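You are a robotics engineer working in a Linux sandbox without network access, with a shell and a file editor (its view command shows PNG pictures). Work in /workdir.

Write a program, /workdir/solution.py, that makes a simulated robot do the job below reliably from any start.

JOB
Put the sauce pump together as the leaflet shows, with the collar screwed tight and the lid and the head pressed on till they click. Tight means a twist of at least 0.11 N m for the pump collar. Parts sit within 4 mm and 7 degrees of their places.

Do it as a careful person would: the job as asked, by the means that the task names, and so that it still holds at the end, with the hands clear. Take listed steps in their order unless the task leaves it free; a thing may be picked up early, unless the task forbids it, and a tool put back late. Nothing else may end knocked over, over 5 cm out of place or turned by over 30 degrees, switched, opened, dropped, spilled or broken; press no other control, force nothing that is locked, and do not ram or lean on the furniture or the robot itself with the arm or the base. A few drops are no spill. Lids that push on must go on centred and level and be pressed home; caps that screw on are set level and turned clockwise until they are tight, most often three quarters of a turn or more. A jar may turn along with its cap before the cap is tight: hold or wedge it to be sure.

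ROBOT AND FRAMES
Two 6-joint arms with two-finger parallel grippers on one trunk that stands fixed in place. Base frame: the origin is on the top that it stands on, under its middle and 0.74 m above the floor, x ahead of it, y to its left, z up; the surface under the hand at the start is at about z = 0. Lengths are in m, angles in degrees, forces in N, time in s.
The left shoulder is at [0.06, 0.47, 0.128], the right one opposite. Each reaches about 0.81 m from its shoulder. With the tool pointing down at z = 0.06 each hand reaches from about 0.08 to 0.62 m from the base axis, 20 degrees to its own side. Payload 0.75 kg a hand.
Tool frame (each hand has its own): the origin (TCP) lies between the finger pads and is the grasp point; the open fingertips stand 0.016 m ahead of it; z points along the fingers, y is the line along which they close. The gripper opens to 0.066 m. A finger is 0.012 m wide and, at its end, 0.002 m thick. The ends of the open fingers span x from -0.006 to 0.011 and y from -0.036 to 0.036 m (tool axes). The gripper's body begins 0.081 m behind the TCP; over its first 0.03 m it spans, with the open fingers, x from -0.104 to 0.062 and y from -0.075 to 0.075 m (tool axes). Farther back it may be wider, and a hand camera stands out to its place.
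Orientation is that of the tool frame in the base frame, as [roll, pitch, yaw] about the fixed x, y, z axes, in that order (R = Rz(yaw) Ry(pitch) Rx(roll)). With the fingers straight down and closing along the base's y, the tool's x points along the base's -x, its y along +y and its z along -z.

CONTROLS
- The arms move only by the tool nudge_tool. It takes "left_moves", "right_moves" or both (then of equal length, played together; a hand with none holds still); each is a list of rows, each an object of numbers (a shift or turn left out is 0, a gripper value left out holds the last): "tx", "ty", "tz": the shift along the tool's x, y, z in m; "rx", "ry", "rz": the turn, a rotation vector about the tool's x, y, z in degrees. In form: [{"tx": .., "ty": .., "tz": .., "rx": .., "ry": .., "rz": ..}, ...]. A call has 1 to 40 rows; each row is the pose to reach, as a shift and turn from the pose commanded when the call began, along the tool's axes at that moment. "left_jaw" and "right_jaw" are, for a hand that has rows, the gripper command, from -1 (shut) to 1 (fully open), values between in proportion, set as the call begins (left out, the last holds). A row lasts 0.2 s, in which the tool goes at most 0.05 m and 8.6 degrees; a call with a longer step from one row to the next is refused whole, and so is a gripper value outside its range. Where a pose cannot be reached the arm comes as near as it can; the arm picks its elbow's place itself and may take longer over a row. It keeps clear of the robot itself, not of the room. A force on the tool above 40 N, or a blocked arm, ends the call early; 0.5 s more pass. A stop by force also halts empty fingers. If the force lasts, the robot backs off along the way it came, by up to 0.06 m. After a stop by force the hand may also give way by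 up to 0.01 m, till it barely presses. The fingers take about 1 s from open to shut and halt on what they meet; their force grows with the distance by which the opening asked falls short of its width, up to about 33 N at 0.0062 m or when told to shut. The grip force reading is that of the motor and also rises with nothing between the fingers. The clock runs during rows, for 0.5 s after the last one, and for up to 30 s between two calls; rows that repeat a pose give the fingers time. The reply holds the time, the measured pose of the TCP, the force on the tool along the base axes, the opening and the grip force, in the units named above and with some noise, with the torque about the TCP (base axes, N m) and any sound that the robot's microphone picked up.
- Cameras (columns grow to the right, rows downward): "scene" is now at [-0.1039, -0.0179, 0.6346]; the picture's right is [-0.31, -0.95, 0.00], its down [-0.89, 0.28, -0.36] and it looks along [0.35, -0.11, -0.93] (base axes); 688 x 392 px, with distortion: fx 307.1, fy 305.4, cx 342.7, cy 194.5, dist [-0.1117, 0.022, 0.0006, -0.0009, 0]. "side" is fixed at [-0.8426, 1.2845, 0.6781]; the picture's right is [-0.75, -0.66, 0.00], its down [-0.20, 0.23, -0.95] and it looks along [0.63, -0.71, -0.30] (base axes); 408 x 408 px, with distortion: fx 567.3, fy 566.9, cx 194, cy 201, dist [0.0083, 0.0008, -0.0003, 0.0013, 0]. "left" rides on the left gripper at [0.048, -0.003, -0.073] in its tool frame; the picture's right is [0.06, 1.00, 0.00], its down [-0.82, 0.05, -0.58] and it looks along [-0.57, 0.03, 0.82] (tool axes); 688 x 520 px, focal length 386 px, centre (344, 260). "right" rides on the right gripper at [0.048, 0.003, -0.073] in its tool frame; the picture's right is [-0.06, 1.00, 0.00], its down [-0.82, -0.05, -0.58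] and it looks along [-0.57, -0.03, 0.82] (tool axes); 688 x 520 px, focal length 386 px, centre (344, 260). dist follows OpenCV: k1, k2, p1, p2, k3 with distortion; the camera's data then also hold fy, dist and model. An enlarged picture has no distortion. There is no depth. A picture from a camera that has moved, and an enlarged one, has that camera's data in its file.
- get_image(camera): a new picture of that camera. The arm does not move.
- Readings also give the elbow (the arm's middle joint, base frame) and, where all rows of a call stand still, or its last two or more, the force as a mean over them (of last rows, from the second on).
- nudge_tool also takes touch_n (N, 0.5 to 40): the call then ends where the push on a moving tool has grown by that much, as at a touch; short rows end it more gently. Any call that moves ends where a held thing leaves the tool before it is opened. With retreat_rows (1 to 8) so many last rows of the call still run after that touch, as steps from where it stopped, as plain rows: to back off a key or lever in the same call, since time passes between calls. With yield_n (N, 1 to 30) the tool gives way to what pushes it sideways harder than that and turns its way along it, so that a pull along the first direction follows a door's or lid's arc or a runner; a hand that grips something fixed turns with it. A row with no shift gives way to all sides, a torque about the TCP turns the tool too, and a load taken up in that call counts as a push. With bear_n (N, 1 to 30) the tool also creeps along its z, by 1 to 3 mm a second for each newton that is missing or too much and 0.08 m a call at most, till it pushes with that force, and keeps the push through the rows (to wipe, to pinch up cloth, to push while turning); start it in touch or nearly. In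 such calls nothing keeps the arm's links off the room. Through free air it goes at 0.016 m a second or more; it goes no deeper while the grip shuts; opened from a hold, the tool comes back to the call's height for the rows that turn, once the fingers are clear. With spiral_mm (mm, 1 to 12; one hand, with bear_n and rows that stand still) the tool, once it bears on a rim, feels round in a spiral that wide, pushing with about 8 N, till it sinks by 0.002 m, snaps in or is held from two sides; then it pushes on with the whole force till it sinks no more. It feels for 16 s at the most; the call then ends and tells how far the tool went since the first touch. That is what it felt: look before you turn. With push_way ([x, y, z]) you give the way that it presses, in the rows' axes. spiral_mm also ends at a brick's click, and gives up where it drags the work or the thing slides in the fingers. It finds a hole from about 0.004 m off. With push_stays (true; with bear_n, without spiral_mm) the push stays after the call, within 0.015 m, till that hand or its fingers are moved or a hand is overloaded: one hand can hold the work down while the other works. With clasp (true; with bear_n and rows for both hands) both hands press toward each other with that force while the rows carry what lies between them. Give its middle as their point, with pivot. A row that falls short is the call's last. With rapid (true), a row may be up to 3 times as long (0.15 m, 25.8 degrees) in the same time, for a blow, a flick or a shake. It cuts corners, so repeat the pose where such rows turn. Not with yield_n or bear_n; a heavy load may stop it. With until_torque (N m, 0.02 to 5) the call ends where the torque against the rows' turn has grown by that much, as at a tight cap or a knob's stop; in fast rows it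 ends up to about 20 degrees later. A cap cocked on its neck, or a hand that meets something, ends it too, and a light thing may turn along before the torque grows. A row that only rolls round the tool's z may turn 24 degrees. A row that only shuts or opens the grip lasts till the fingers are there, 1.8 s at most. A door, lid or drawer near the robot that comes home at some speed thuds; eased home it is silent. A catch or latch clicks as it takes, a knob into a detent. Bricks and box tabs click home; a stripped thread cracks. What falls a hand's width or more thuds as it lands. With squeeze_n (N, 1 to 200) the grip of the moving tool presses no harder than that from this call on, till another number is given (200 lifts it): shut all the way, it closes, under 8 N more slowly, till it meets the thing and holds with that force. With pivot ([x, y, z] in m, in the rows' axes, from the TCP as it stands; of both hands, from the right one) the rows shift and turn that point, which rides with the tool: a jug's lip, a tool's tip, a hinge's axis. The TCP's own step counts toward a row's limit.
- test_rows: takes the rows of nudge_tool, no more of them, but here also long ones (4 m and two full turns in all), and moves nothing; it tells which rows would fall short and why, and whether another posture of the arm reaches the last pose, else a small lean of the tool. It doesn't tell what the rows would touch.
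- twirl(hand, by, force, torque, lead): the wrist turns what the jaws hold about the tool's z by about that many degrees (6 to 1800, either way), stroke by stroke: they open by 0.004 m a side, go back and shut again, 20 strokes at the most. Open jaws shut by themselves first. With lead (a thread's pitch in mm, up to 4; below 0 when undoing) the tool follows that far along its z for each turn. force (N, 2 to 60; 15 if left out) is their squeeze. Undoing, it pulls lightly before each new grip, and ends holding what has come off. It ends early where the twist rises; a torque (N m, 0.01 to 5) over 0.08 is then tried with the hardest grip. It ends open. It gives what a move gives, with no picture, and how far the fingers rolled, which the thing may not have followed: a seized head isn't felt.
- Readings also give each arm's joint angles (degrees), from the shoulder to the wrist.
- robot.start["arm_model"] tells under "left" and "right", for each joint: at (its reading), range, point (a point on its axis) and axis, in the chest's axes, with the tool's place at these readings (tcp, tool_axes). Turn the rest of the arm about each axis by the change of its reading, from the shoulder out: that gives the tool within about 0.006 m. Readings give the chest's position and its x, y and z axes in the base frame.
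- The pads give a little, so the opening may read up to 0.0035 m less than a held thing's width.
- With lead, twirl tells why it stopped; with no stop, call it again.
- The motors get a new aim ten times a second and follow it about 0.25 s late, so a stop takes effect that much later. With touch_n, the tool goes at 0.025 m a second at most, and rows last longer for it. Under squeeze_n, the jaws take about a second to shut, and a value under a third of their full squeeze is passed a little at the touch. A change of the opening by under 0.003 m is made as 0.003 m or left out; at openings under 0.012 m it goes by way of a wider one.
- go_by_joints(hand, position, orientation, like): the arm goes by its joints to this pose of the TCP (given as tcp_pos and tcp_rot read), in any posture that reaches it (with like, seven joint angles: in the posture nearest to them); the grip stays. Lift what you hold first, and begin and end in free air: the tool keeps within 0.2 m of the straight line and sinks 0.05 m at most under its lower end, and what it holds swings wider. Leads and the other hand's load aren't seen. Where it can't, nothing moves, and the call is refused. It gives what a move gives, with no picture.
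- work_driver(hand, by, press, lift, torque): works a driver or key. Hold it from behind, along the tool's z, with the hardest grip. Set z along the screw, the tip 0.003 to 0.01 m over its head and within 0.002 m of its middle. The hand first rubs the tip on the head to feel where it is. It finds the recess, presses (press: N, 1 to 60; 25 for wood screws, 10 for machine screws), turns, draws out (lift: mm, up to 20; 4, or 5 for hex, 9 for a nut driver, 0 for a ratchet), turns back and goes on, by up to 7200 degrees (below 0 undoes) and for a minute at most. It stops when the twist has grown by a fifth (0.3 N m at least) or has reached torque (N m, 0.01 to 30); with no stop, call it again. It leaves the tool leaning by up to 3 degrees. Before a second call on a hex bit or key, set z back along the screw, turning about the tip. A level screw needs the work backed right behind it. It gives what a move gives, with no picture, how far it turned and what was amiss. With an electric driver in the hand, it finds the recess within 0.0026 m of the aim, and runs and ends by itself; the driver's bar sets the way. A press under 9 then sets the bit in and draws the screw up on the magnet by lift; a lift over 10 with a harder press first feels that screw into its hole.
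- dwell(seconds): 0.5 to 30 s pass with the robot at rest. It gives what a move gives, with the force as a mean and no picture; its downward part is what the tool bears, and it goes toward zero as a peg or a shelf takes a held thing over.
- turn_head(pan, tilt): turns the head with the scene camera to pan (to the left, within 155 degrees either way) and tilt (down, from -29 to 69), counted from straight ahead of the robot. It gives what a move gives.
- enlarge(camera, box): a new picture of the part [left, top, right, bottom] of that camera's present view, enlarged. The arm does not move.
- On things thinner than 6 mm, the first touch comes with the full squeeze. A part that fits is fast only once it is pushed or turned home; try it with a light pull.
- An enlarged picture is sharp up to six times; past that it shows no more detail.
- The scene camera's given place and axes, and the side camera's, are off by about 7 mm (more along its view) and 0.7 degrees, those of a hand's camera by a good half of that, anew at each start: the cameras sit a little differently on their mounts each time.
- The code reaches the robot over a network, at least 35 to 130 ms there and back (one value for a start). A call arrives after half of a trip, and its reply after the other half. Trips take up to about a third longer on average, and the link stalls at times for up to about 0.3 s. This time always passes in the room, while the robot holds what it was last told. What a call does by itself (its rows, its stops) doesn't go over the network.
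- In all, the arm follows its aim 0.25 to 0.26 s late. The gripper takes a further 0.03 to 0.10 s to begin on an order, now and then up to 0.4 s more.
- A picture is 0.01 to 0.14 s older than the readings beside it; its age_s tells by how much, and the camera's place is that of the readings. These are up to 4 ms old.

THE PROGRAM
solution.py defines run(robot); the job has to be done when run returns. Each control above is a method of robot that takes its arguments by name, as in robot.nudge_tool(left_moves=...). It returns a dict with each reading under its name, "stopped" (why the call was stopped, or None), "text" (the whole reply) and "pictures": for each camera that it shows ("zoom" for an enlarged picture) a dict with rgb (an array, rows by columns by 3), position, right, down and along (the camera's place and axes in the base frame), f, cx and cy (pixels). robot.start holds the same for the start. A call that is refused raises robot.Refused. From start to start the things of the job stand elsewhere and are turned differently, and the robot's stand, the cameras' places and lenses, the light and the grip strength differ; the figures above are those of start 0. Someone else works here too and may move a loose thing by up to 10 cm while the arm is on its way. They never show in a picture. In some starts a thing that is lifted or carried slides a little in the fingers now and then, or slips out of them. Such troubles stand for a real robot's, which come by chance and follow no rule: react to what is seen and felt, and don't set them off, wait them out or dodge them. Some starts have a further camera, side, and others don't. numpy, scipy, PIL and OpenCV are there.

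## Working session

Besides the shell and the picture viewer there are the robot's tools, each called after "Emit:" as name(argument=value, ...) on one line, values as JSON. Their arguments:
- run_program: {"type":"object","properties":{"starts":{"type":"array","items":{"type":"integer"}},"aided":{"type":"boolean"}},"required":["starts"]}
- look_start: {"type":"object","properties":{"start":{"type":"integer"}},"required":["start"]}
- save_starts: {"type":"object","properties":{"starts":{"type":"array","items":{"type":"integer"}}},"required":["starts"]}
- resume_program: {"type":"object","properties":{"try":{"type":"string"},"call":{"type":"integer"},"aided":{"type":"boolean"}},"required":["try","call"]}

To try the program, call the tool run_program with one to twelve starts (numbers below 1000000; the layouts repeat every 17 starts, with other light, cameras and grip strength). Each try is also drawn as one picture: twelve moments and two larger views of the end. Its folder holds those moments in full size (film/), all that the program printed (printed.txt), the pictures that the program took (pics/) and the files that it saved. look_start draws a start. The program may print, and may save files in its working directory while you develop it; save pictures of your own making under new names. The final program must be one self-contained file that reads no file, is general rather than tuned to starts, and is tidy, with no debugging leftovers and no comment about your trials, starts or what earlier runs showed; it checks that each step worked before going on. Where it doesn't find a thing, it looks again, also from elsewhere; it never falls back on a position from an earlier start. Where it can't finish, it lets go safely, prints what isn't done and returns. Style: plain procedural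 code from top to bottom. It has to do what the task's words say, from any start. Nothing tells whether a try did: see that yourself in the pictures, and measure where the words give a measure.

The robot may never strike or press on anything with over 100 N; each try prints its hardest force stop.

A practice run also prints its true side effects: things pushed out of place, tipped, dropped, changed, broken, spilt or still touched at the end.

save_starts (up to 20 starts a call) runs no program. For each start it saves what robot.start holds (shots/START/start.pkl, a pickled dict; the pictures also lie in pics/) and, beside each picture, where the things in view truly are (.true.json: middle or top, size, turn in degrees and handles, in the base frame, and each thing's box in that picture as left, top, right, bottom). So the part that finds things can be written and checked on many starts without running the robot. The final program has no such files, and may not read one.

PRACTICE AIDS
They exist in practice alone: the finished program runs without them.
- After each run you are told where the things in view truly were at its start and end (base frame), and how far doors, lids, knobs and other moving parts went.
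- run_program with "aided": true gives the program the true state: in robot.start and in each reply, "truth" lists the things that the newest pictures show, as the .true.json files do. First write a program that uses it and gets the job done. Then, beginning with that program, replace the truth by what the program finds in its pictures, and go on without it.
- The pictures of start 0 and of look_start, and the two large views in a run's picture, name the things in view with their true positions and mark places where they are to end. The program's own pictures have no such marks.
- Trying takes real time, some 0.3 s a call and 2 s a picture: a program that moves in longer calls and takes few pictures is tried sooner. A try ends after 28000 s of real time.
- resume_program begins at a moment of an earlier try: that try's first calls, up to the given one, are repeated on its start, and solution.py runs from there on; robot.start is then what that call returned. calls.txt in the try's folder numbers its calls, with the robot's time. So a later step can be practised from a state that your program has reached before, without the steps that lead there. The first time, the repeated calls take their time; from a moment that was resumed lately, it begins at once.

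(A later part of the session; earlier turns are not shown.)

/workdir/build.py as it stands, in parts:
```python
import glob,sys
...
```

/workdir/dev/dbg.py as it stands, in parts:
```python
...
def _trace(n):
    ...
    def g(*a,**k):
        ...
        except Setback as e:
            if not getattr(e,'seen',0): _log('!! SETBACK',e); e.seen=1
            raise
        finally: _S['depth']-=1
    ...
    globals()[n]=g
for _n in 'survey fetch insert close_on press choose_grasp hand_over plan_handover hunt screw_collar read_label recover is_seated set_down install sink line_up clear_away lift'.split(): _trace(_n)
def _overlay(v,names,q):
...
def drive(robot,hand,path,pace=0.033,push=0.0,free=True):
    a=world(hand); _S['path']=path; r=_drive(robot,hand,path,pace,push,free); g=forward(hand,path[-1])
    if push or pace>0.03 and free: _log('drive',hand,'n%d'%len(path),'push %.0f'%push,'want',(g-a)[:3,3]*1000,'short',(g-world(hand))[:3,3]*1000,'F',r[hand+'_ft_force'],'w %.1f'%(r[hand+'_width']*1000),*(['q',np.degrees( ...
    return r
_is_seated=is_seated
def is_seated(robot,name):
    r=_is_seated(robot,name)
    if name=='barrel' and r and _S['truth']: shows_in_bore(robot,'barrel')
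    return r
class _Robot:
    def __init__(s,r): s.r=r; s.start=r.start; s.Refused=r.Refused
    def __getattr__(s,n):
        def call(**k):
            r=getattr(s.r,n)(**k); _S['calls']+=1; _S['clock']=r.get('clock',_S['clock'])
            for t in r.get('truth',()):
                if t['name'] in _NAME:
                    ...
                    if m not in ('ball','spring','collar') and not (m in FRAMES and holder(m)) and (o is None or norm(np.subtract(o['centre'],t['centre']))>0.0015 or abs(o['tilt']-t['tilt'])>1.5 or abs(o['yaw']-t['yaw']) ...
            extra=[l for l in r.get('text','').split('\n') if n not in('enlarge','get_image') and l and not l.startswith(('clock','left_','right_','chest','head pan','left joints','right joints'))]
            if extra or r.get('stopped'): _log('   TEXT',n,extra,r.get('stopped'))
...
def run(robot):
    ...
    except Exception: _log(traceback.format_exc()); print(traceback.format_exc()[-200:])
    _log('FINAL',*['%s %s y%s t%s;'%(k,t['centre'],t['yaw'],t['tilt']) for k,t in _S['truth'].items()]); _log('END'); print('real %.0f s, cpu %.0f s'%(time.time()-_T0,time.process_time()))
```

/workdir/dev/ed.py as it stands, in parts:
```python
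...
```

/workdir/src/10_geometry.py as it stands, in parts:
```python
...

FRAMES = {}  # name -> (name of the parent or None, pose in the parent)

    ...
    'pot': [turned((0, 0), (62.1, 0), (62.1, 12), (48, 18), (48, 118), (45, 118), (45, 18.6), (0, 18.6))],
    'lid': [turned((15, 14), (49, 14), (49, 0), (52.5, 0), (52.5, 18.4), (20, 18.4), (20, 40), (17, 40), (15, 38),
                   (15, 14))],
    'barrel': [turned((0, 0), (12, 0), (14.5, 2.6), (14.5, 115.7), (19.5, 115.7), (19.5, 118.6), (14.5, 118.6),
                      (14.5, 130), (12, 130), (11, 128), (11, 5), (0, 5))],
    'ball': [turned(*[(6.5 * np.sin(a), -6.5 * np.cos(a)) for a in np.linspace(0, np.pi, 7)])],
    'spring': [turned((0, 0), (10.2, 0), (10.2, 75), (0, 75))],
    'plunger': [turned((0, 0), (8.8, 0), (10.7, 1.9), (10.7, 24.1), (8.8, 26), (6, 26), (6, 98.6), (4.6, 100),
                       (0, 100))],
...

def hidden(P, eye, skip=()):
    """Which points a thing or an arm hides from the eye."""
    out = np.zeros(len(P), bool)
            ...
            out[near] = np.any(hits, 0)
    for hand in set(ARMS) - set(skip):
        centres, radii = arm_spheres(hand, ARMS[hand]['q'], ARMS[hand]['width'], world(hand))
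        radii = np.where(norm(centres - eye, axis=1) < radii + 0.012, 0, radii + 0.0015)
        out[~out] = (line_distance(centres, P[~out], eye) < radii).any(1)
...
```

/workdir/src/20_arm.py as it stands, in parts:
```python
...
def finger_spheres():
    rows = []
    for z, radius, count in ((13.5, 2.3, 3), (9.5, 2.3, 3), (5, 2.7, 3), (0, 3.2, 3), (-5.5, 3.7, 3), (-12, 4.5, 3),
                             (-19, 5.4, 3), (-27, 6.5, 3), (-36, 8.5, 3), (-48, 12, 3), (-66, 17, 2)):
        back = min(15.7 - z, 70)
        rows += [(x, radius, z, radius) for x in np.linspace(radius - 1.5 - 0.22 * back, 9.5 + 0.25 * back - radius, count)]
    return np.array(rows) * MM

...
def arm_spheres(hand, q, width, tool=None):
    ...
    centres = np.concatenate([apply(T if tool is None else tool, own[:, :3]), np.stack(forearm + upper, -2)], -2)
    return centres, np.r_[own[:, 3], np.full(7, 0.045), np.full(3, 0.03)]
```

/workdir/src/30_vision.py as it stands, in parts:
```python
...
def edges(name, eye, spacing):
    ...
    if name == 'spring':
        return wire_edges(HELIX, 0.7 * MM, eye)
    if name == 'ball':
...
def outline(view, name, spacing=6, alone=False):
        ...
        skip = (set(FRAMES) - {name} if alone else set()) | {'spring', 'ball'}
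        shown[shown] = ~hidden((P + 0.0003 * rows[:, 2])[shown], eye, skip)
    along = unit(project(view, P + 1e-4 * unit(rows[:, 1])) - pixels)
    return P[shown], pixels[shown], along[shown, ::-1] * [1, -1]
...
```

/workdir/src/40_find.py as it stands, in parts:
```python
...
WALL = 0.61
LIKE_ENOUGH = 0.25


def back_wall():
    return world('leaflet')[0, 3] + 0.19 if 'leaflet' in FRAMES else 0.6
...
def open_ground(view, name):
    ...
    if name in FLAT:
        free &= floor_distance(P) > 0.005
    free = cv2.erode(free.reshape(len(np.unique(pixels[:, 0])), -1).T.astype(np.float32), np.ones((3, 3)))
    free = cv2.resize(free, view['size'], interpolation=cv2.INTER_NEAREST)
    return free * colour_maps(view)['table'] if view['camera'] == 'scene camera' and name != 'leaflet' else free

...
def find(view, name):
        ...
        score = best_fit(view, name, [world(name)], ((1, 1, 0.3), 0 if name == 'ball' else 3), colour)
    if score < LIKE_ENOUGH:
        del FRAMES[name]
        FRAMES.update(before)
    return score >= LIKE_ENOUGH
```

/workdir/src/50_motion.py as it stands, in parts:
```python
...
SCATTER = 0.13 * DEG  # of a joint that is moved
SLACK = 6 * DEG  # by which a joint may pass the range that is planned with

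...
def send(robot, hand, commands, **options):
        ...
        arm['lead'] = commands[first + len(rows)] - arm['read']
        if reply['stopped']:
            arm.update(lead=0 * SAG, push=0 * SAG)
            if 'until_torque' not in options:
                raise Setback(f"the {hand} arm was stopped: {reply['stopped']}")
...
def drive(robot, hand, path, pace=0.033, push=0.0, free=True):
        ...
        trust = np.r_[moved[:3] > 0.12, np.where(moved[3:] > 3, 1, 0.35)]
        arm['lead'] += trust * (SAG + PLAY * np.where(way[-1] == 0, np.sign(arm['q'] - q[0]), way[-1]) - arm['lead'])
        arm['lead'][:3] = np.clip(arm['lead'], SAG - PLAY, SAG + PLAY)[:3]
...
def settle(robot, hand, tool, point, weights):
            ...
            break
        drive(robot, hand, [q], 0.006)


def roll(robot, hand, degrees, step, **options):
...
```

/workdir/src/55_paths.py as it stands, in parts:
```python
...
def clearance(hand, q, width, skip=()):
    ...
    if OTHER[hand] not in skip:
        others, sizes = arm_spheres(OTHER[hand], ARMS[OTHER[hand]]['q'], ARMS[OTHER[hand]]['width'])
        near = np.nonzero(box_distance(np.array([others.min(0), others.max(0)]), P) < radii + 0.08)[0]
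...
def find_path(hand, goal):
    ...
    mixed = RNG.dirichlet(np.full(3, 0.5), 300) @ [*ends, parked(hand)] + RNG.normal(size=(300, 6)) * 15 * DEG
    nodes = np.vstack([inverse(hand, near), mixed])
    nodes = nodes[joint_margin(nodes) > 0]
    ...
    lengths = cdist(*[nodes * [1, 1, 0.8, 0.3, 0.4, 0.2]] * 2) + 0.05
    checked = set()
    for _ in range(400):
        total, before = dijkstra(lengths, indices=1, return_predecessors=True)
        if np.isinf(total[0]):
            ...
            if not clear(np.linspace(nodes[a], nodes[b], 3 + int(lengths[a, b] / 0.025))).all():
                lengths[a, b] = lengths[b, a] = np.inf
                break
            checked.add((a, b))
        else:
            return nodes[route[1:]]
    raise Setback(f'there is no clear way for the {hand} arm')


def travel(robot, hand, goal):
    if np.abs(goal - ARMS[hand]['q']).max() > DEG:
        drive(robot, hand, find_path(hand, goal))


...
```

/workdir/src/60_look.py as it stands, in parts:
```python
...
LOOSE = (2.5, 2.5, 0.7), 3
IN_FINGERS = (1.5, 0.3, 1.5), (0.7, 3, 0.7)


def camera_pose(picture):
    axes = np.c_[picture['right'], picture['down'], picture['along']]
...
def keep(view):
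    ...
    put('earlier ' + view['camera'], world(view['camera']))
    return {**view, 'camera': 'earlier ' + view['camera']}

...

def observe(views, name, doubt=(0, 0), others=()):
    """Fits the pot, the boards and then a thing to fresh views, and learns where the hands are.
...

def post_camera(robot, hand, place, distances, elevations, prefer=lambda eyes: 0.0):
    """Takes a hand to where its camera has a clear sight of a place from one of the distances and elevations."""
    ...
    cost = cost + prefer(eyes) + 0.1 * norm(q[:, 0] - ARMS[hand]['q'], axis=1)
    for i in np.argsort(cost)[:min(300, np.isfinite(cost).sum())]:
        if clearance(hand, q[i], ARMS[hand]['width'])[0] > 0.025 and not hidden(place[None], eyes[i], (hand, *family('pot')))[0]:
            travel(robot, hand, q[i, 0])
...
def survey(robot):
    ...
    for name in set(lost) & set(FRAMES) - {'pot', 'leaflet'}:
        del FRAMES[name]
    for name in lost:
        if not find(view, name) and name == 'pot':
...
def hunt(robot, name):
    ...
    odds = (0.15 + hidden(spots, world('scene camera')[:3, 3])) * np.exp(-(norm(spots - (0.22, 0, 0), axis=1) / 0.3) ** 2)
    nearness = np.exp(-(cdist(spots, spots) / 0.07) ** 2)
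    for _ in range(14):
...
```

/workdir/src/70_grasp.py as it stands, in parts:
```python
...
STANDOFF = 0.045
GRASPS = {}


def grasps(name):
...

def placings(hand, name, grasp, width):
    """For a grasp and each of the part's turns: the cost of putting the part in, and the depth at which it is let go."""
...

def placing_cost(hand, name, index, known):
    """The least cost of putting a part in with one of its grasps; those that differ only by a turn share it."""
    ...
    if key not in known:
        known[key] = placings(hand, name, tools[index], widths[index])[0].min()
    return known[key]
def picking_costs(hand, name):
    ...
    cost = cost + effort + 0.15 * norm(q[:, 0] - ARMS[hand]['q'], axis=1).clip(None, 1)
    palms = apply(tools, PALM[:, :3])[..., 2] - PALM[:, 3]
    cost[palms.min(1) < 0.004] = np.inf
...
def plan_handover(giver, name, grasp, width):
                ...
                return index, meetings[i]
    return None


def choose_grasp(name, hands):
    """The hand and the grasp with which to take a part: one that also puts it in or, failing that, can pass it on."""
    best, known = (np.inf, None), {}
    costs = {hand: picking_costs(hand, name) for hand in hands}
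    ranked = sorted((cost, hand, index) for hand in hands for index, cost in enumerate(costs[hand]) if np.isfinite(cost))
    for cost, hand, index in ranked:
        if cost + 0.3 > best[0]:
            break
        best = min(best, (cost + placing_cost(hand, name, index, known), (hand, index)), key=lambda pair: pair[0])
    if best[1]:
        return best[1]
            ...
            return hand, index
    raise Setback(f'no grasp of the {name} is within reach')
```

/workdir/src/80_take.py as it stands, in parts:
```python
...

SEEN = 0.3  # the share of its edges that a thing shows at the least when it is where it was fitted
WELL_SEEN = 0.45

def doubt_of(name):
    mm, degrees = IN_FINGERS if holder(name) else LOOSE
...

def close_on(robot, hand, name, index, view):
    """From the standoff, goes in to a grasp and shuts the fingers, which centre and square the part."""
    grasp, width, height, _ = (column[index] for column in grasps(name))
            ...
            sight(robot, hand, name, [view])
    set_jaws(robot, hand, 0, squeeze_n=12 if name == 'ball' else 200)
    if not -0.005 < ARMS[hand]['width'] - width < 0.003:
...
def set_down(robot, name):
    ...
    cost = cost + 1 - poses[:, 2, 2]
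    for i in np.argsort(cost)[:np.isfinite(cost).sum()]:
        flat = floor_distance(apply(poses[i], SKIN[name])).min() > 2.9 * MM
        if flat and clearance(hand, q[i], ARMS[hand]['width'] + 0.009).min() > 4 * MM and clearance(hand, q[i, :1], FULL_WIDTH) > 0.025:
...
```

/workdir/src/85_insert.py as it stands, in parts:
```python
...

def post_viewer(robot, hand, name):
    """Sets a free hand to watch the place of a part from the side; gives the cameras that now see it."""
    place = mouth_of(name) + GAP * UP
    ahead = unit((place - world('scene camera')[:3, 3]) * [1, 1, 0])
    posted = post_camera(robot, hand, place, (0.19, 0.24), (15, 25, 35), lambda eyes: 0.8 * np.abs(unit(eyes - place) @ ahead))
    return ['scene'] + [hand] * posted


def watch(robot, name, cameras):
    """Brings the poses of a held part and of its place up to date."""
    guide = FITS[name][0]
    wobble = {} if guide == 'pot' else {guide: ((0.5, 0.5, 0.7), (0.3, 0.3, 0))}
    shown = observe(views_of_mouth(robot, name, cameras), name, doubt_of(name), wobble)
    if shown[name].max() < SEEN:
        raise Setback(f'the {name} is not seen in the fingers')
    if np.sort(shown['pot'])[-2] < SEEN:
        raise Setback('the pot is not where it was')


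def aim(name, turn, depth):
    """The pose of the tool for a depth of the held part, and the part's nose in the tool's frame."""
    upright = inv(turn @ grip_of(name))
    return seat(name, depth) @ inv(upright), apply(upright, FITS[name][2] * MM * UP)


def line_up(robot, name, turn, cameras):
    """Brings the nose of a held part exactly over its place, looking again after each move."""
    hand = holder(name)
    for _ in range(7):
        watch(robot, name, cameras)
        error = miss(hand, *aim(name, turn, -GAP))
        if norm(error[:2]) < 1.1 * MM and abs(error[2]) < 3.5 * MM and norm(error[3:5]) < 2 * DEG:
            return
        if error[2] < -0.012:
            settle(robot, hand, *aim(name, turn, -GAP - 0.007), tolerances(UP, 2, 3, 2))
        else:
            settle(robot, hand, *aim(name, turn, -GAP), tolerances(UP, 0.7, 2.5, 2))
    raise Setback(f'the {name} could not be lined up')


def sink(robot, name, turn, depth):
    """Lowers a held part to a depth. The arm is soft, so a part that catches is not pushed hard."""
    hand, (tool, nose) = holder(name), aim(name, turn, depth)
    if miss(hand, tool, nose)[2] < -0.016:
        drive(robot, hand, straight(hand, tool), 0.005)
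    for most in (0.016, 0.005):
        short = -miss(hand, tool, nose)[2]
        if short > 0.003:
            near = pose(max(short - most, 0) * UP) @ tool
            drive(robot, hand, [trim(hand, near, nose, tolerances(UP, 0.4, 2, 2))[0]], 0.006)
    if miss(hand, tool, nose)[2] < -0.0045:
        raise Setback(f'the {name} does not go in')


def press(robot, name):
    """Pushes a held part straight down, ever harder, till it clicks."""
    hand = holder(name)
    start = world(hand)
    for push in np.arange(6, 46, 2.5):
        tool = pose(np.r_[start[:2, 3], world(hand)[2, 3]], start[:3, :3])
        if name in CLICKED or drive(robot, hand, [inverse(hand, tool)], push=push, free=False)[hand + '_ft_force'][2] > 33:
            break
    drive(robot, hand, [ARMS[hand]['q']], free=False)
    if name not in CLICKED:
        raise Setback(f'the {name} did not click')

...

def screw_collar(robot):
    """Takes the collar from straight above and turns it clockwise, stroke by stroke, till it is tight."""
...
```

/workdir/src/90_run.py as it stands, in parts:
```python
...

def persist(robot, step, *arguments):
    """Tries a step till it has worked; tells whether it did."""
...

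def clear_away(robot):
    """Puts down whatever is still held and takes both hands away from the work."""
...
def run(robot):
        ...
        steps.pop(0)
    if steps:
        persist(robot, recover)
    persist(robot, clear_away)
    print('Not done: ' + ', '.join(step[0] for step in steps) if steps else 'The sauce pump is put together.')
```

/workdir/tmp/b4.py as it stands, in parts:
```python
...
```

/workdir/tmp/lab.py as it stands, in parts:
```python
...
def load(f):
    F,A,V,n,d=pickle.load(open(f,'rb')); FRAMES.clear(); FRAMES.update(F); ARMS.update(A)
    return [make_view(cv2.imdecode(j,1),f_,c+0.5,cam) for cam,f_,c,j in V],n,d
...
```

```bash
cd /workdir; cp -r src src_v20; cat > tmp/e1.py <<'E'
import sys; sys.path.insert(0,'dev')
from ed import *
sub('src/10_geometry.py',
"""(49, 0), (52.5, 0), (52.5, 18.4), (20, 18.4), (20, 40), (17, 40), (15, 38),
                   (15, 14))],""","""(49, 0), (52.5, 0), (52.5, 18.2), (20, 18.2), (20, 40), (16.8, 40),
                   (15.3, 38), (15, 14))],""",
"""(14.5, 2.6), (14.5, 115.7), (19.5, 115.7), (19.5, 118.6), (14.5, 118.6),
                      (14.5, 130), (12, 130), (11, 128), (11, 5), (0, 5))],""",
"""(14.6, 3), (14.6, 115.7), (19.5, 115.7), (19.5, 118.6), (14.5, 118.6),
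                      (14.5, 130.3), (12.2, 130.3), (11, 128.8), (11, 5), (0, 5))],""",
"(8.8, 0), (10.7, 1.9), (10.7, 24.1), (8.8, 26)","(8.8, 0), (10.5, 1.5), (10.5, 24.7), (8.8, 26.2)",
"(6, 26), (6, 98.6)","(6, 26.2), (6, 98.6)",
'''def hidden(P, eye, skip=()):
    """Which points a thing or an arm hides from the eye."""''','''def hidden(P, eye, skip=(), arms=None):
    """Which points a thing or an arm hides from the eye; by default the arms are taken as they are now."""''',
"""    for hand in set(ARMS) - set(skip):
        centres, radii = arm_spheres(hand, ARMS[hand]['q'], ARMS[hand]['width'], world(hand))
""","""    for centres, radii in arms or [arm_now(hand) for hand in ARMS if hand not in skip]:
""")
sub('src/20_arm.py',
"""    for z, radius, count in ((13.5, 2.3, 3), (9.5, 2.3, 3), (5, 2.7, 3), (0, 3.2, 3), (-5.5, 3.7, 3), (-12, 4.5, 3),
                             (-19, 5.4, 3), (-27, 6.5, 3), (-36, 8.5, 3), (-48, 12, 3), (-66, 17, 2)):
        back = min(15.7 - z, 70)
        rows += [(x, radius, z, radius) for x in np.linspace(radius - 1.5 - 0.22 * back, 9.5 + 0.25 * back - radius, count)]
""","""    for z in (13.5, 9.5, 5, 0, -5.5, -12, -19, -27, -36, -48, -66):
        back, radius = min(15.7 - z, 70), max(2.3, 4.1 - 0.2 * z)
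        rows += [(x, radius, z, radius) for x in np.linspace(radius - 1.5 - 0.22 * back, 9.5 + 0.25 * back - radius, 3)]
""",
"""np.full(7, 0.045), np.full(3, 0.03)]
""","""np.full(7, 0.045), np.full(3, 0.03)]


def arm_now(hand):
    return arm_spheres(hand, ARMS[hand]['q'], ARMS[hand]['width'], world(hand))
""")
sub('src/30_vision.py',"wire_edges(HELIX, 0.7 * MM, eye)","wire_edges(apply(world('coil'), HELIX), 0.7 * MM, eye)",
"eye, skip)\n    along","eye, skip, view.get('arms'))\n    along")
sub('src/10_geometry.py',"FRAMES = {}  # name -> (name of the parent or None, pose in the parent)",
"FRAMES = {'coil': (None, np.eye(4))}  # name -> (name of the parent or None, pose in the parent)")
sub('src/40_find.py',"LIKE_ENOUGH = 0.25\n","LIKE_ENOUGH = 0.25\nLIKE_FROM_NEAR = 0.33\nMISSED = {}  # part -> the place where it was believed to be and was not\n",
"""        free &= floor_distance(P) > 0.005
""","""        free &= floor_distance(P) > 0.005
    if name in MISSED and view['camera'] == 'scene camera':
        free &= norm((P - MISSED[name])[:, :2], axis=1) > SIZE[name]
""",
"""    if score < LIKE_ENOUGH:
        del FRAMES[name]
        FRAMES.update(before)
    return score >= LIKE_ENOUGH
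""","""    found = score >= (LIKE_ENOUGH if view['camera'] == 'scene camera' else LIKE_FROM_NEAR)
    if not found:
        del FRAMES[name]
        FRAMES.update(before)
    return found


def forget(name):
    MISSED[name] = apply(world(name), MIDDLE[name])
    del FRAMES[name]
""")
sub('src/50_motion.py',
"""        if reply['stopped']:
            arm.update(lead=0 * SAG, push=0 * SAG)
""","""        if 'out of reach' in reply['text']:
            arm.update(lead=SAG, push=0 * SAG)
            raise Setback(f'the {hand} arm fell short of its aim')
        if reply['stopped']:
            arm.update(lead=0 * SAG, push=0 * SAG)
""",
"""        arm['lead'] += trust * (""","""        arm['lead'] = arm['lead'] + trust * (""",
"""    \"\"\"Moves straight through free air to a pose and trims till a point that rides with the tool is in place.\"\"\"""",
"""    \"\"\"Moves straight to a pose and trims till a point that rides with the tool is in place, or the hand bears on something.\"\"\"""",
"""            break
        drive(robot, hand, [q], 0.006)
""","""            break
        if drive(robot, hand, [q], 0.006)[hand + '_ft_force'][2] > BEARING and miss(hand, tool, point)[2] < 0:
            break
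""",
"SLACK = 6 * DEG","BEARING = 12  # N: an upward force that the joints' friction does not account for\nSLACK = 6 * DEG")
sub('src/55_paths.py',"others, sizes = arm_spheres(OTHER[hand], ARMS[OTHER[hand]]['q'], ARMS[OTHER[hand]]['width'])","others, sizes = arm_now(OTHER[hand])",
"nodes = np.vstack([inverse(hand, near), mixed])","nodes = np.vstack([inverse(hand, near), mixed, parked(hand)])",
"""    raise Setback(f'there is no clear way for the {hand} arm')


def travel(robot, hand, goal):
    if np.abs(goal - ARMS[hand]['q']).max() > DEG:
        drive(robot, hand, find_path(hand, goal))
""","""    return None


def travel(robot, hand, goal):
    if np.abs(goal - ARMS[hand]['q']).max() < 1.5 * DEG:
        return
    for _ in range(4):
        path = find_path(hand, goal)
        if path is not None:
            drive(robot, hand, path)
            return
    raise Setback(f'there is no clear way for the {hand} arm')
""")
sub('src/60_look.py',"return {**view, 'camera': 'earlier ' + view['camera']}","return {**view, 'camera': 'earlier ' + view['camera'], 'arms': [arm_now(hand) for hand in SIDE]}",
"""    for i in np.argsort(cost)[:min(300, np.isfinite(cost).sum())]:
        if clearance(hand, q[i], ARMS[hand]['width'])[0] > 0.025 and not hidden(place[None], eyes[i], (hand, *family('pot')))[0]:""",
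"""    for i in np.argsort(cost)[:np.isfinite(cost).sum()]:
        if clearance(hand, q[i], ARMS[hand]['width'])[0] > 0.025 and not hidden(place[None], eyes[i], (hand, 'pot', *FITS))[0]:""",
"""    nearness = np.exp(""","""    if name in MISSED:
        odds += 5 * (norm((spots - MISSED[name])[:, :2], axis=1) < 0.04)
    nearness = np.exp(""",
"IN_FINGERS = (1.5, 0.3, 1.5), (0.7, 3, 0.7)\n","""IN_FINGERS = (1.5, 0.3, 1.5), (0.7, 3, 0.7)
SEEN = 0.3  # the share of its edges that a thing shows at the least when it is where it was fitted
WELL_SEEN = 0.45
""")
between('src/60_look.py','def observe(','def post_camera(','''def best_of(views, groups, doubts, information, loose=None):
    """The best of several fits, from each view in turn. A loose frame may also be off by four times its doubt."""
    before, results = dict(FRAMES), []
    phases = np.arange(12) * 30 * DEG if loose and groups == [['spring']] else np.zeros(len(views) * (1 + bool(loose)))
    for count, (scale, phase) in enumerate(zip(*grid((1, 4) if loose else 1, phases))):
        FRAMES.update(before)
        put('coil', world('coil') @ pose(axes=spin(2, phase)))
        wider = {name: [np.array(part) * (scale if name == loose else 1) for part in doubt] for name, doubt in doubts.items()}
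        quality, left = fit(np.roll(views, count), groups, wider, information)
        results.append((np.nansum(quality) - 0.04 * scale, np.roll(quality, -count, 0), left, dict(FRAMES)))
    _, quality, left, frames = max(results, key=lambda result: result[0])
    FRAMES.update(frames)
    return quality.T, left


def observe(views, name, doubt=(0, 0), others=()):
    """Fits the pot, the boards and a thing to fresh views, and learns where the hands are.

    The thing comes last or, if it then shows badly, first; a held thing slides about the point that is gripped.
    The result tells how well each thing showed in each view.
    """
    hands = [hand for hand in SIDE if hand == holder(name) or any(hand in ancestry(view['camera']) for view in views)]
    anchors = [other for other in ('pot', *BOARDS) if other in FRAMES and other != name]
    loose = holder(name) + ' grip' if holder(name) else name
    doubts = {**{anchor: ((1.5, 1.5, 0), (0, 0, 0.5 * (anchor != 'pot'))) for anchor in anchors},
              **{hand: hand_doubt(hand) for hand in hands}, 'scene camera': (0.5, 0.05), **dict(others), loose: doubt}
    stages = [(anchors, [[other for other in family(anchor) if other not in family(name)] for anchor in anchors], None),
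              ([name], [family(name)], loose)]
    before, results = dict(FRAMES), []
    for order in (stages, stages[::-1]):
        FRAMES.update(before)
        shown, information = {}, None
        for names, groups, frame in order:
            quality, information = best_of(views, groups, doubts, information, frame)
            shown.update(zip(names, quality))
        results.append((np.nansum([*shown.values(), 2 * shown[name]]), shown, dict(FRAMES)))
        if not (shown[name] < SEEN).any():
            break
    _, shown, frames = max(results, key=lambda result: result[0])
    FRAMES.update(frames)
    for hand in hands:
        learn(hand)
    return {other: np.nan_to_num(quality) for other, quality in shown.items()}


''')
sub('src/70_grasp.py',"GRASPS = {}\n","GRASPS = {}\nTRIED = []  # the poses of the tool at which a grasp was begun\n")
between('src/70_grasp.py','def placings(','def placing_cost(','''def release_depth(name, grasp, width):
    """How deep a part can be lowered with a grasp before the fingertips come too near the rim."""
    _, _, nose, way = FITS[name]
    tips = hand_spheres(width)[np.r_[:15, len(FINGER):len(FINGER) + 15]]
    room = (apply(grasp, tips[:, :3])[..., 2] - tips[:, 3]).min(-1) - (nose + (6 if name == 'ball' else 2)) * MM
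    return np.minimum(room + (name not in INNER), way * MM)


def placings(hand, name, grasp, width):
    """For a grasp and each of the part's turns, the cost of putting the part in."""
    tools = turns(name) @ grasp
    depth = release_depth(name, tools, width)
    release = seat(name, depth) @ tools
    cost, q = strain(hand, np.stack([seat(name, hover_depth(name)) @ tools, release, release @ pose(-STANDOFF * UP)], 1))
    cost = cost + ((0 if name == 'ball' else FITS[name][3] * MM) - depth) / 0.02
    able = np.isfinite(cost)
    if able.any():
        cost[able] += crowding(hand, q[able], width + 0.008, (name,))
    return cost


''')
sub('src/70_grasp.py',"widths[index])[0].min()","widths[index]).min()",
"""    palms = apply(""","""    for tried in TRIED:
        alike = np.abs((tools * tried)[:, :3, 1:3].sum(1)).min(1) > 0.85
        cost += 0.6 * alike * (norm(tools[:, :3, 3] - tried[:3, 3], axis=1) < 0.02)
    palms = apply(""",
"""    raise Setback(f'no grasp of the {name} is within reach')""","""    forget(name)
    raise Setback(f'no grasp of the {name} is within reach')""")
between('src/80_take.py','SEEN = 0.3','def doubt_of','')
sub('src/80_take.py',"""            del FRAMES[name]
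        raise""","""            forget(name)
        raise""",
"""    set_jaws(robot, hand, 0, squeeze_n=12""","""    if norm(miss(hand, tool, point)[:3]) > 0.005:
        raise Setback(f'the fingers do not get to the {name}')
    set_jaws(robot, hand, 0, squeeze_n=12""",
"""    close_on(robot, hand, name, index, view)
    lift(robot, name)""","""    TRIED.append(world(name) @ grasps(name)[0][index])
    close_on(robot, hand, name, index, view)
    MISSED.pop(name, None)
    lift(robot, name)""")
between('src/85_insert.py','def post_viewer(','def aim(','''def post_viewer(robot, hand, name):
    """Sets a free hand to watch the place of a part from the side, or parks it; gives a list with its camera, or none."""
    place = mouth_of(name) + GAP * UP
    ahead = unit((place - world('scene camera')[:3, 3]) * [1, 1, 0])
    if post_camera(robot, hand, place, (0.19, 0.24, 0.3), (15, 25, 35),
                   lambda eyes: 0.8 * np.abs(unit(eyes - place) @ ahead) + 4 * norm(eyes - place, axis=1).clip(0.24)):
        return [hand]
    travel(robot, hand, parked(hand))
    return []


def watch(robot, name, cameras):
    """Brings the poses of a held part and of its place up to date."""
    guide = FITS[name][0]
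    wobble = {} if guide == 'pot' else {guide: ((0.5, 0.5, 0.7), (0.3, 0.3, 0))}
    shown = observe(views_of_mouth(robot, name, cameras), name, doubt_of(name), wobble)
    if shown[name].max() < SEEN:
        raise Setback(f'the {name} is not seen in the fingers')
    if shown['pot'].max() < WELL_SEEN:
        raise Setback('the pot is not where it was')


''')
between('src/85_insert.py','def line_up(','def screw_collar(','''def line_up(robot, name, turn, cameras):
    """Brings the nose of a held part exactly over its place, looking again after each move."""
    hand = holder(name)
    for _ in range(8):
        watch(robot, name, cameras)
        error = miss(hand, *aim(name, turn, -GAP))
        if norm(error[:2]) < 1.1 * MM and abs(error[2]) < 3.5 * MM and norm(error[3:]) < 2.2 * DEG:
            return
        if error[2] < -0.012:
            settle(robot, hand, *aim(name, turn, -GAP - 0.007), tolerances(UP, 2, 3, 2))
        else:
            settle(robot, hand, *aim(name, turn, -GAP), tolerances(UP, 0.7, 2.5, 2))
    raise Setback(f'the {name} could not be lined up')


def sink(robot, name, turn, depth):
    """Lowers a held part and tells whether it got to the depth. The arm is soft, so a part that catches is not pushed hard."""
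    hand, (tool, nose) = holder(name), aim(name, turn, depth)
    if miss(hand, tool, nose)[2] < -0.016:
        drive(robot, hand, straight(hand, tool), 0.005)
    for most in (0.016, 0.005):
        short = -miss(hand, tool, nose)[2]
        if short > 0.003:
            near = pose(max(short - most, 0) * UP) @ tool
            drive(robot, hand, [trim(hand, near, nose, tolerances(UP, 0.4, 2, 2))[0]], 0.006)
    return miss(hand, tool, nose)[2] > -0.0045


def press(robot, name):
    """Pushes a held part straight down, ever harder, till it clicks."""
    hand = holder(name)
    start = world(hand)
    for push in np.arange(6, 46, 2.5):
        tool = pose(np.r_[start[:2, 3], world(hand)[2, 3]], start[:3, :3])
        if name in CLICKED or drive(robot, hand, [inverse(hand, tool)], push=push, free=False)[hand + '_ft_force'][2] > 33:
            break
    drive(robot, hand, [ARMS[hand]['q']], free=False)


def bring(robot, name):
    """Takes a held part to above its place, by way of the other hand if need be; gives the turn in which it goes in."""
    for _ in range(2):
        hand = holder(name)
        cost = placings(hand, name, grip_of(name), ARMS[hand]['width'])
        if np.isfinite(cost.min()):
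            turn = turns(name)[cost.argmin()]
            travel(robot, hand, inverse(hand, aim(name, turn, hover_depth(name))[0]))
            return turn
        hand_over(robot, name)
    raise Setback(f'the {name} cannot be put in as it is held')


def insert(robot, name):
    """Lines a held part up with its place, lowers it and lets go."""
    turn, hand = bring(robot, name), holder(name)
    cameras = [hand, 'scene', *post_viewer(robot, OTHER[hand], name)]
    for _ in range(5):
        line_up(robot, name, turn, cameras)
        last = release_depth(name, turn @ grip_of(name), ARMS[hand]['width'])
        if sink(robot, name, turn, min(7 * MM, last)):
            break
    else:
        raise Setback(f'the {name} does not go in')
    if name in PRESSED:
        press(robot, name)
    elif last > 10 * MM:
        for depth in np.linspace(7 * MM, last, 2 + int(last / 0.026))[1:]:
            watch(robot, name, cameras)
            if not sink(robot, name, turn, depth) and depth < last:
                raise Setback(f'the {name} sticks')
    put(name, world(name))
    let_go(robot, hand)


def shows_in_bore(robot, name):
    """Looks straight down the barrel. Its bottom is dark; the ball covers a third of it, the spring most of the rest."""
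    hand = min(SIDE, key=lambda hand: norm(shoulder_of(hand) - mouth_of(name)))
    travel(robot, OTHER[hand], parked(OTHER[hand]))
    for _ in range(4):
        post_camera(robot, hand, mouth_of(name), (0.125, 0.14, 0.16), (90,))
        if observe([look(robot, hand)], 'pot', SHIFTED)['pot'][0] < SEEN:
            raise Setback('the pot is not where it was')
        above = world(hand + ' camera')[:3, 3] - mouth_of(name)
        if norm(above[:2]) < 0.005:
            view = look(robot, hand, mouth_of(name), 0.02)
            disc = np.c_[tuple(grid(*[np.linspace(-9.5, 9.5, 96) * MM] * 2, 0))]
            column, row = project(view, mouth_of(name) + disc[norm(disc, axis=1) < 9.5 * MM]).round().astype(int).T
            light = cv2.GaussianBlur(view['rgb'][:, :, 1], (0, 0), 1.5)[row, column]
            dark = (light < 0.62 * np.median(light)).mean() * (9.5 / 11 * (1 + 0.115 / above[2])) ** 2
            return dark < (0.83 if name == 'ball' else 0.42)
    raise Setback('there is no view down the barrel')


def shows_at_mouth(robot, name):
    """Looks for a part from all sides, in its place and then where it was let go."""
    hands = sorted(SIDE, key=lambda hand: -norm(world(hand)[:3, 3] - mouth_of(name)))
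    views = views_of_mouth(robot, name, ['scene'] + [camera for hand in hands for camera in post_viewer(robot, hand, name)])
    for start in (seat(name, FITS[name][3] * MM), world(name)):
        put(name, start)
        shown = observe(views, name, ((1, 1, 2.5), 1.2))
        if shown['pot'].max() < WELL_SEEN:
            raise Setback('the pot is not where it was')
        if shown[name].max() > WELL_SEEN and np.median(shown[name]) > SEEN:
            return True
    return False


def is_seated(robot, name):
    """Looks whether a part that was let go over the pot sits in its place. If not, it is a loose thing again."""
    guide, _, _, way = FITS[name]
    if name in ('ball', 'spring'):
        put(name, seat(name, way * MM))
    if not (shows_in_bore if name in ('ball', 'spring') else shows_at_mouth)(robot, name):
        del FRAMES[name]
        return False
    off = twist_between(seat(name, way * MM), world(name))
    slack = 1 * MM if name in PRESSED and name not in CLICKED else 2.5 * MM
    if norm(off[:2]) < 5 * MM and abs(off[2]) < slack and lean(world(name)) < 5 * DEG:
        put(name, world(name), 'lid' if name == 'collar' else guide)
    return FRAMES[name][0] is not None


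''')
between('src/90_run.py','def persist(','def clear_away(','''def attempt(robot, step, *arguments):
    """Tells whether a step ran to its end."""
    try:
        step(robot, *arguments)
    except (Setback, robot.Refused) as trouble:
        print(f'Setback: {trouble}')
        return False
    return True


def persist(robot, step, *arguments):
    """Tries a step till it has worked; tells whether it did."""
    for _ in range(ATTEMPTS):
        if attempt(robot, step, *arguments):
            return True
        attempt(robot, recover)
    return False


''')
sub('src/90_run.py',"""    if steps:
        persist(robot, recover)
""","")
sub('dev/dbg.py',"""_is_seated=is_seated
def is_seated(robot,name):
    r=_is_seated(robot,name)
    if name=='barrel' and r and _S['truth']: shows_in_bore(robot,'barrel')
    return r
""","""_is_seated=is_seated
def is_seated(robot,name):
    r=_is_seated(robot,name)
    if name in FRAMES: o=twist_between(seat(name,FITS[name][3]*MM),world(name)); _log('SEAT',name,r,o[:3]*1000,o[3:]/DEG)
    return r
_print=print
def print(*a,**k):
    if 'file' in k: return _print(*a,**k)
    if str(a[0]).startswith('Setback'): _S['setbacks']=_S.get('setbacks',0)+1; _log('##',str(a[0])[:150])
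    else: _print(*a)
""",
"""            if not getattr(e,'seen',0): _log('!! SETBACK',e); e.seen=1
            raise""","""            raise""",
"print('real %.0f s, cpu %.0f s'%(time.time()-_T0,time.process_time()))","print('real %.0f s, setbacks %d'%(time.time()-_T0,_S.get('setbacks',0)))",
"'chest','head pan',","'chest','head pan','stops so far',",
"*(['q',np.degrees(path[-1]).round()] if free else []))","*(['q',np.degrees(path[-1]).round()] if free else ['z',[_S['truth'].get(n,{'centre':[0]*3})['centre'][2] for n in family(hand)]]))",
"'survey fetch insert close_on press choose_grasp","'survey fetch insert close_on press")
E
python3 tmp/e1.py && python3 build.py dbg && python3 tmp/b4.py
```

```text
Traceback (most recent call last):
  File "/workdir/tmp/b4.py", line 6, in <module>
    V,n,d=load(f'runs/020_start2/o{o:03d}.pkl'); a=world('right'); Q=observe(V,n,*d); print(o,{k:v for k,v in Q.items()},twist_between(a,world('right'))[:3]*1000)
                                                                     ~~~~~~~^^^^^^^^
  File "/workdir/dev/sol.py", line 1137, in observe
    quality, information = best_of(views, groups, doubts, information, frame)
                           ~~~~~~~^^^^^^^^^^^^^^^^^^^^^^^^^^^^^^^^^^^^^^^^^^^
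  File "/workdir/dev/sol.py", line 1110, in best_of
    put('coil', world('coil') @ pose(axes=spin(2, phase)))
                ~~~~~^^^^^^^^
  File "/workdir/dev/sol.py", line 72, in world
    return np.eye(4) if name is None else world(FRAMES[name][0]) @ FRAMES[name][1]
                                                ~~~~~~^^^^^^
KeyError: 'coil'
```

```bash
cd /workdir; python3 - <<'E'
import sys; sys.path.insert(0,'dev')
from ed import *
sub('tmp/lab.py',"FRAMES.clear(); FRAMES.update(F);","FRAMES.clear(); put('coil',pose()); FRAMES.update(F);")
sub('src/70_grasp.py',"np.minimum(room + (name not in INNER), way * MM)","np.minimum(np.where(name in INNER, room, np.inf), way * MM)")
E
python3 build.py dbg && python3 tmp/b4.py; python3 - <<'E'
import sys,pickle,time; sys.path.insert(0,'tmp'); sys.path.insert(0,'dev')
from tools import *
print({n:len(grasps(n)[0]) for n in GRIPS})
F,A,L,C=pickle.load(open('runs/020_start4/s0109.pkl','rb')); FRAMES.update(F); ARMS.update(A)
name='barrel'; hand='left'
cost=placings(hand,name,grip_of(name),ARMS[hand]['width']); turn=turns(name)[cost.argmin()]; g=inverse(hand,aim(name,turn,hover_depth(name))[0]); print(np.degrees(g),np.degrees(ARMS[hand]['q']))
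for i in range(5):
    t=time.time(); p=find_path(hand,g); print(None if p is None else len(p),'%.1f'%(time.time()-t))
E
```

```text
34 {'ball': array([0.58, 0.59]), 'pot': array([0., 0.]), 'works board': array([0.49, 0.42]), 'cap board': array([0., 0.])} [-0.01 -0.55  0.29]
34 {'ball': array([0.57, 0.6 ]), 'pot': array([0., 0.]), 'works board': array([0.51, 0.42]), 'cap board': array([0., 0.])} [-0.   -0.56  0.33]
34 {'ball': array([0.58, 0.59]), 'pot': array([0., 0.]), 'works board': array([0.48, 0.42]), 'cap board': array([0., 0.])} [-0.   -0.56  0.17]
36 {'ball': array([0.5 , 0.62]), 'pot': array([0., 0.]), 'works board': array([0.45, 0.38]), 'cap board': array([0., 0.])} [-0.32 -0.57 -0.42]
36 {'ball': array([0.52, 0.61]), 'pot': array([0., 0.]), 'works board': array([0.46, 0.38]), 'cap board': array([0., 0.])} [-0.31 -0.59 -0.41]
36 {'ball': array([0.52, 0.61]), 'pot': array([0., 0.]), 'works board': array([0.44, 0.38]), 'cap board': array([0., 0.])} [-0.28 -0.54 -0.44]
{'lid': 2328, 'ball': 2304, 'barrel': 3816, 'spring': 13680, 'plunger': 5784, 'collar': 6912, 'head': 4791}Traceback (most recent call last):
  File "<stdin>", line 4, in <module>
FileNotFoundError: [Errno 2] No such file or directory: 'runs/020_start4/s0109.pkl'
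```

```bash
cd /workdir; ls runs/020_start4/ | grep -E '^s' | tr '\n' ' '; cat > tmp/b5.py <<'E'
import sys,pickle,time; sys.path.insert(0,'tmp'); sys.path.insert(0,'dev')
from lab import *
V,n,d=load('runs/020_start4/o016.pkl')
name='barrel'; hand='left'
cost=placings(hand,name,grip_of(name),ARMS[hand]['width']); turn=turns(name)[cost.argmin()]; g=inverse(hand,aim(name,turn,hover_depth(name))[0]); print(np.degrees(g),np.degrees(ARMS[hand]['q']))
for i in range(5):
    t=time.time(); p=find_path(hand,g); print(None if p is None else len(p),'%.1f'%(time.time()-t))
E
python3 tmp/b5.py
cat > tmp/b6.py <<'E'
import sys; sys.path.insert(0,'tmp'); sys.path.insert(0,'dev')
from lab import *
data=[]
for run in glob.glob('runs/020_*')+glob.glob('runs/019_*'):
    L=open(run+'/log.txt').read(); k=0
    for name in ('barrel','ball','spring','plunger'):
        os_=re.findall(r'obs (\d+) %s \[ ?\d+\]'%name,L)
        if not os_: continue
        V,n,d=load(f'{run}/o{int(os_[0]):03d}.pkl'); Q=observe(V,n,*d)
        if Q.get('works board',[0])[0]>0.4 and len(outline(V[0],'works board')[0])>120: data.append((V,dict(FRAMES),{h:dict(a) for h,a in ARMS.items()}))
print(len(data),flush=True)
def score():
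    r=[]
    for V,F,A in data:
        FRAMES.clear(); FRAMES.update(F); ARMS.update(A)
        h=V[0]['camera'].split()[0]
        r.append(np.nanmean(fit(V,[['works board']],{h:(0.8,0.2)})[0]))
    return np.nanmean(r)
ds=np.array([-1.6,-0.8,-0.3,0,0.3,0.8,1.6])
def scan(label,arr,idx,sign=1):
    base=arr.copy(); sc=[]
    for d in ds:
        arr[:]=base
        for i in idx: arr[i]+=d*MM
        sc.append(score())
    sc=np.array(sc); b=ds[sc.argmax()] if sc.max()>sc[3]+0.002 else 0; arr[:]=base
    for i in idx: arr[i]+=b*MM
    print(label,(sc*1000).astype(int),b,flush=True)
for k,(at,p) in enumerate(SOLIDS['works board']):
    cupq=len(p)==6
    scan(f'{k} h',p,[(2,1),(3,1)] if cupq else [(2,1),(3,1),(4,1)]); scan(f'{k} r',p,[(1,0),(2,0)])
    scan(f'{k} ri',p,[(3,0),(4,0)] if cupq else [(3,0)]); scan(f'{k} x',at,[0]); scan(f'{k} y',at,[1])
    print(at/MM,(p/MM).round(1).tolist())
E
nohup python3 tmp/b6.py > tmp/b6.txt 2>&1 &
```

```text
s0019.pkl s0030.pkl s0041.pkl s0069.pkl s0080.pkl s0090.pkl s0110.pkl s0121.pkl s0165.pkl s0175.pkl s0193.pkl s0212.pkl s0222.pkl s0225.pkl s0235.pkl s0249.pkl s0259.pkl s0268.pkl s0276.pkl s0287.pkl s0320.pkl s0330.pkl s0342.pkl s0375.pkl s0393.pkl s0394.pkl s0404.pkl s0405.pkl s0414.pkl s0415.pkl s0424.pkl s0425.pkl s0434.pkl s0435.pkl s0444.pkl solution.py [-88.24  12.56  89.37  78.43  70.89  82.21] [ -42.34   26.36  116.25 -143.65   82.49  -54.77]
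3 5.4
None 6.3
None 6.3
4 5.7
None 6.0
```

```bash
cd /workdir; python3 - <<'E'
import sys; sys.path.insert(0,'dev')
from ed import *
sub('src/55_paths.py',"""    checked = set()
    for _ in range(400):
        total, before = dijkstra(lengths, indices=1, return_predecessors=True)""","""    checked, tolls = set(), np.zeros(len(nodes))
    for _ in range(400):
        total, before = dijkstra(lengths + tolls + tolls[:, None], indices=1, return_predecessors=True)""",
"""                lengths[a, b] = lengths[b, a] = np.inf
""","""                lengths[a, b] = lengths[b, a] = np.inf
                tolls[[a, b]] += 0.05 + tolls[[a, b]]* (min(a, b) > 1)
""")
sub('src/55_paths.py',"tolls[[a, b]] += 0.05 + tolls[[a, b]]* (min(a, b) > 1)","tolls[[a, b]] += 0.06 * (np.array([a, b]) > 1)")
E
python3 build.py dbg; python3 tmp/b5.py; cat tmp/b6.txt
```

```text
[-88.24  12.56  89.37  78.43  70.89  82.21] [ -42.34   26.36  116.25 -143.65   82.49  -54.77]
3 5.3
2 4.6
2 7.2
3 6.6
3 8.7
22
```

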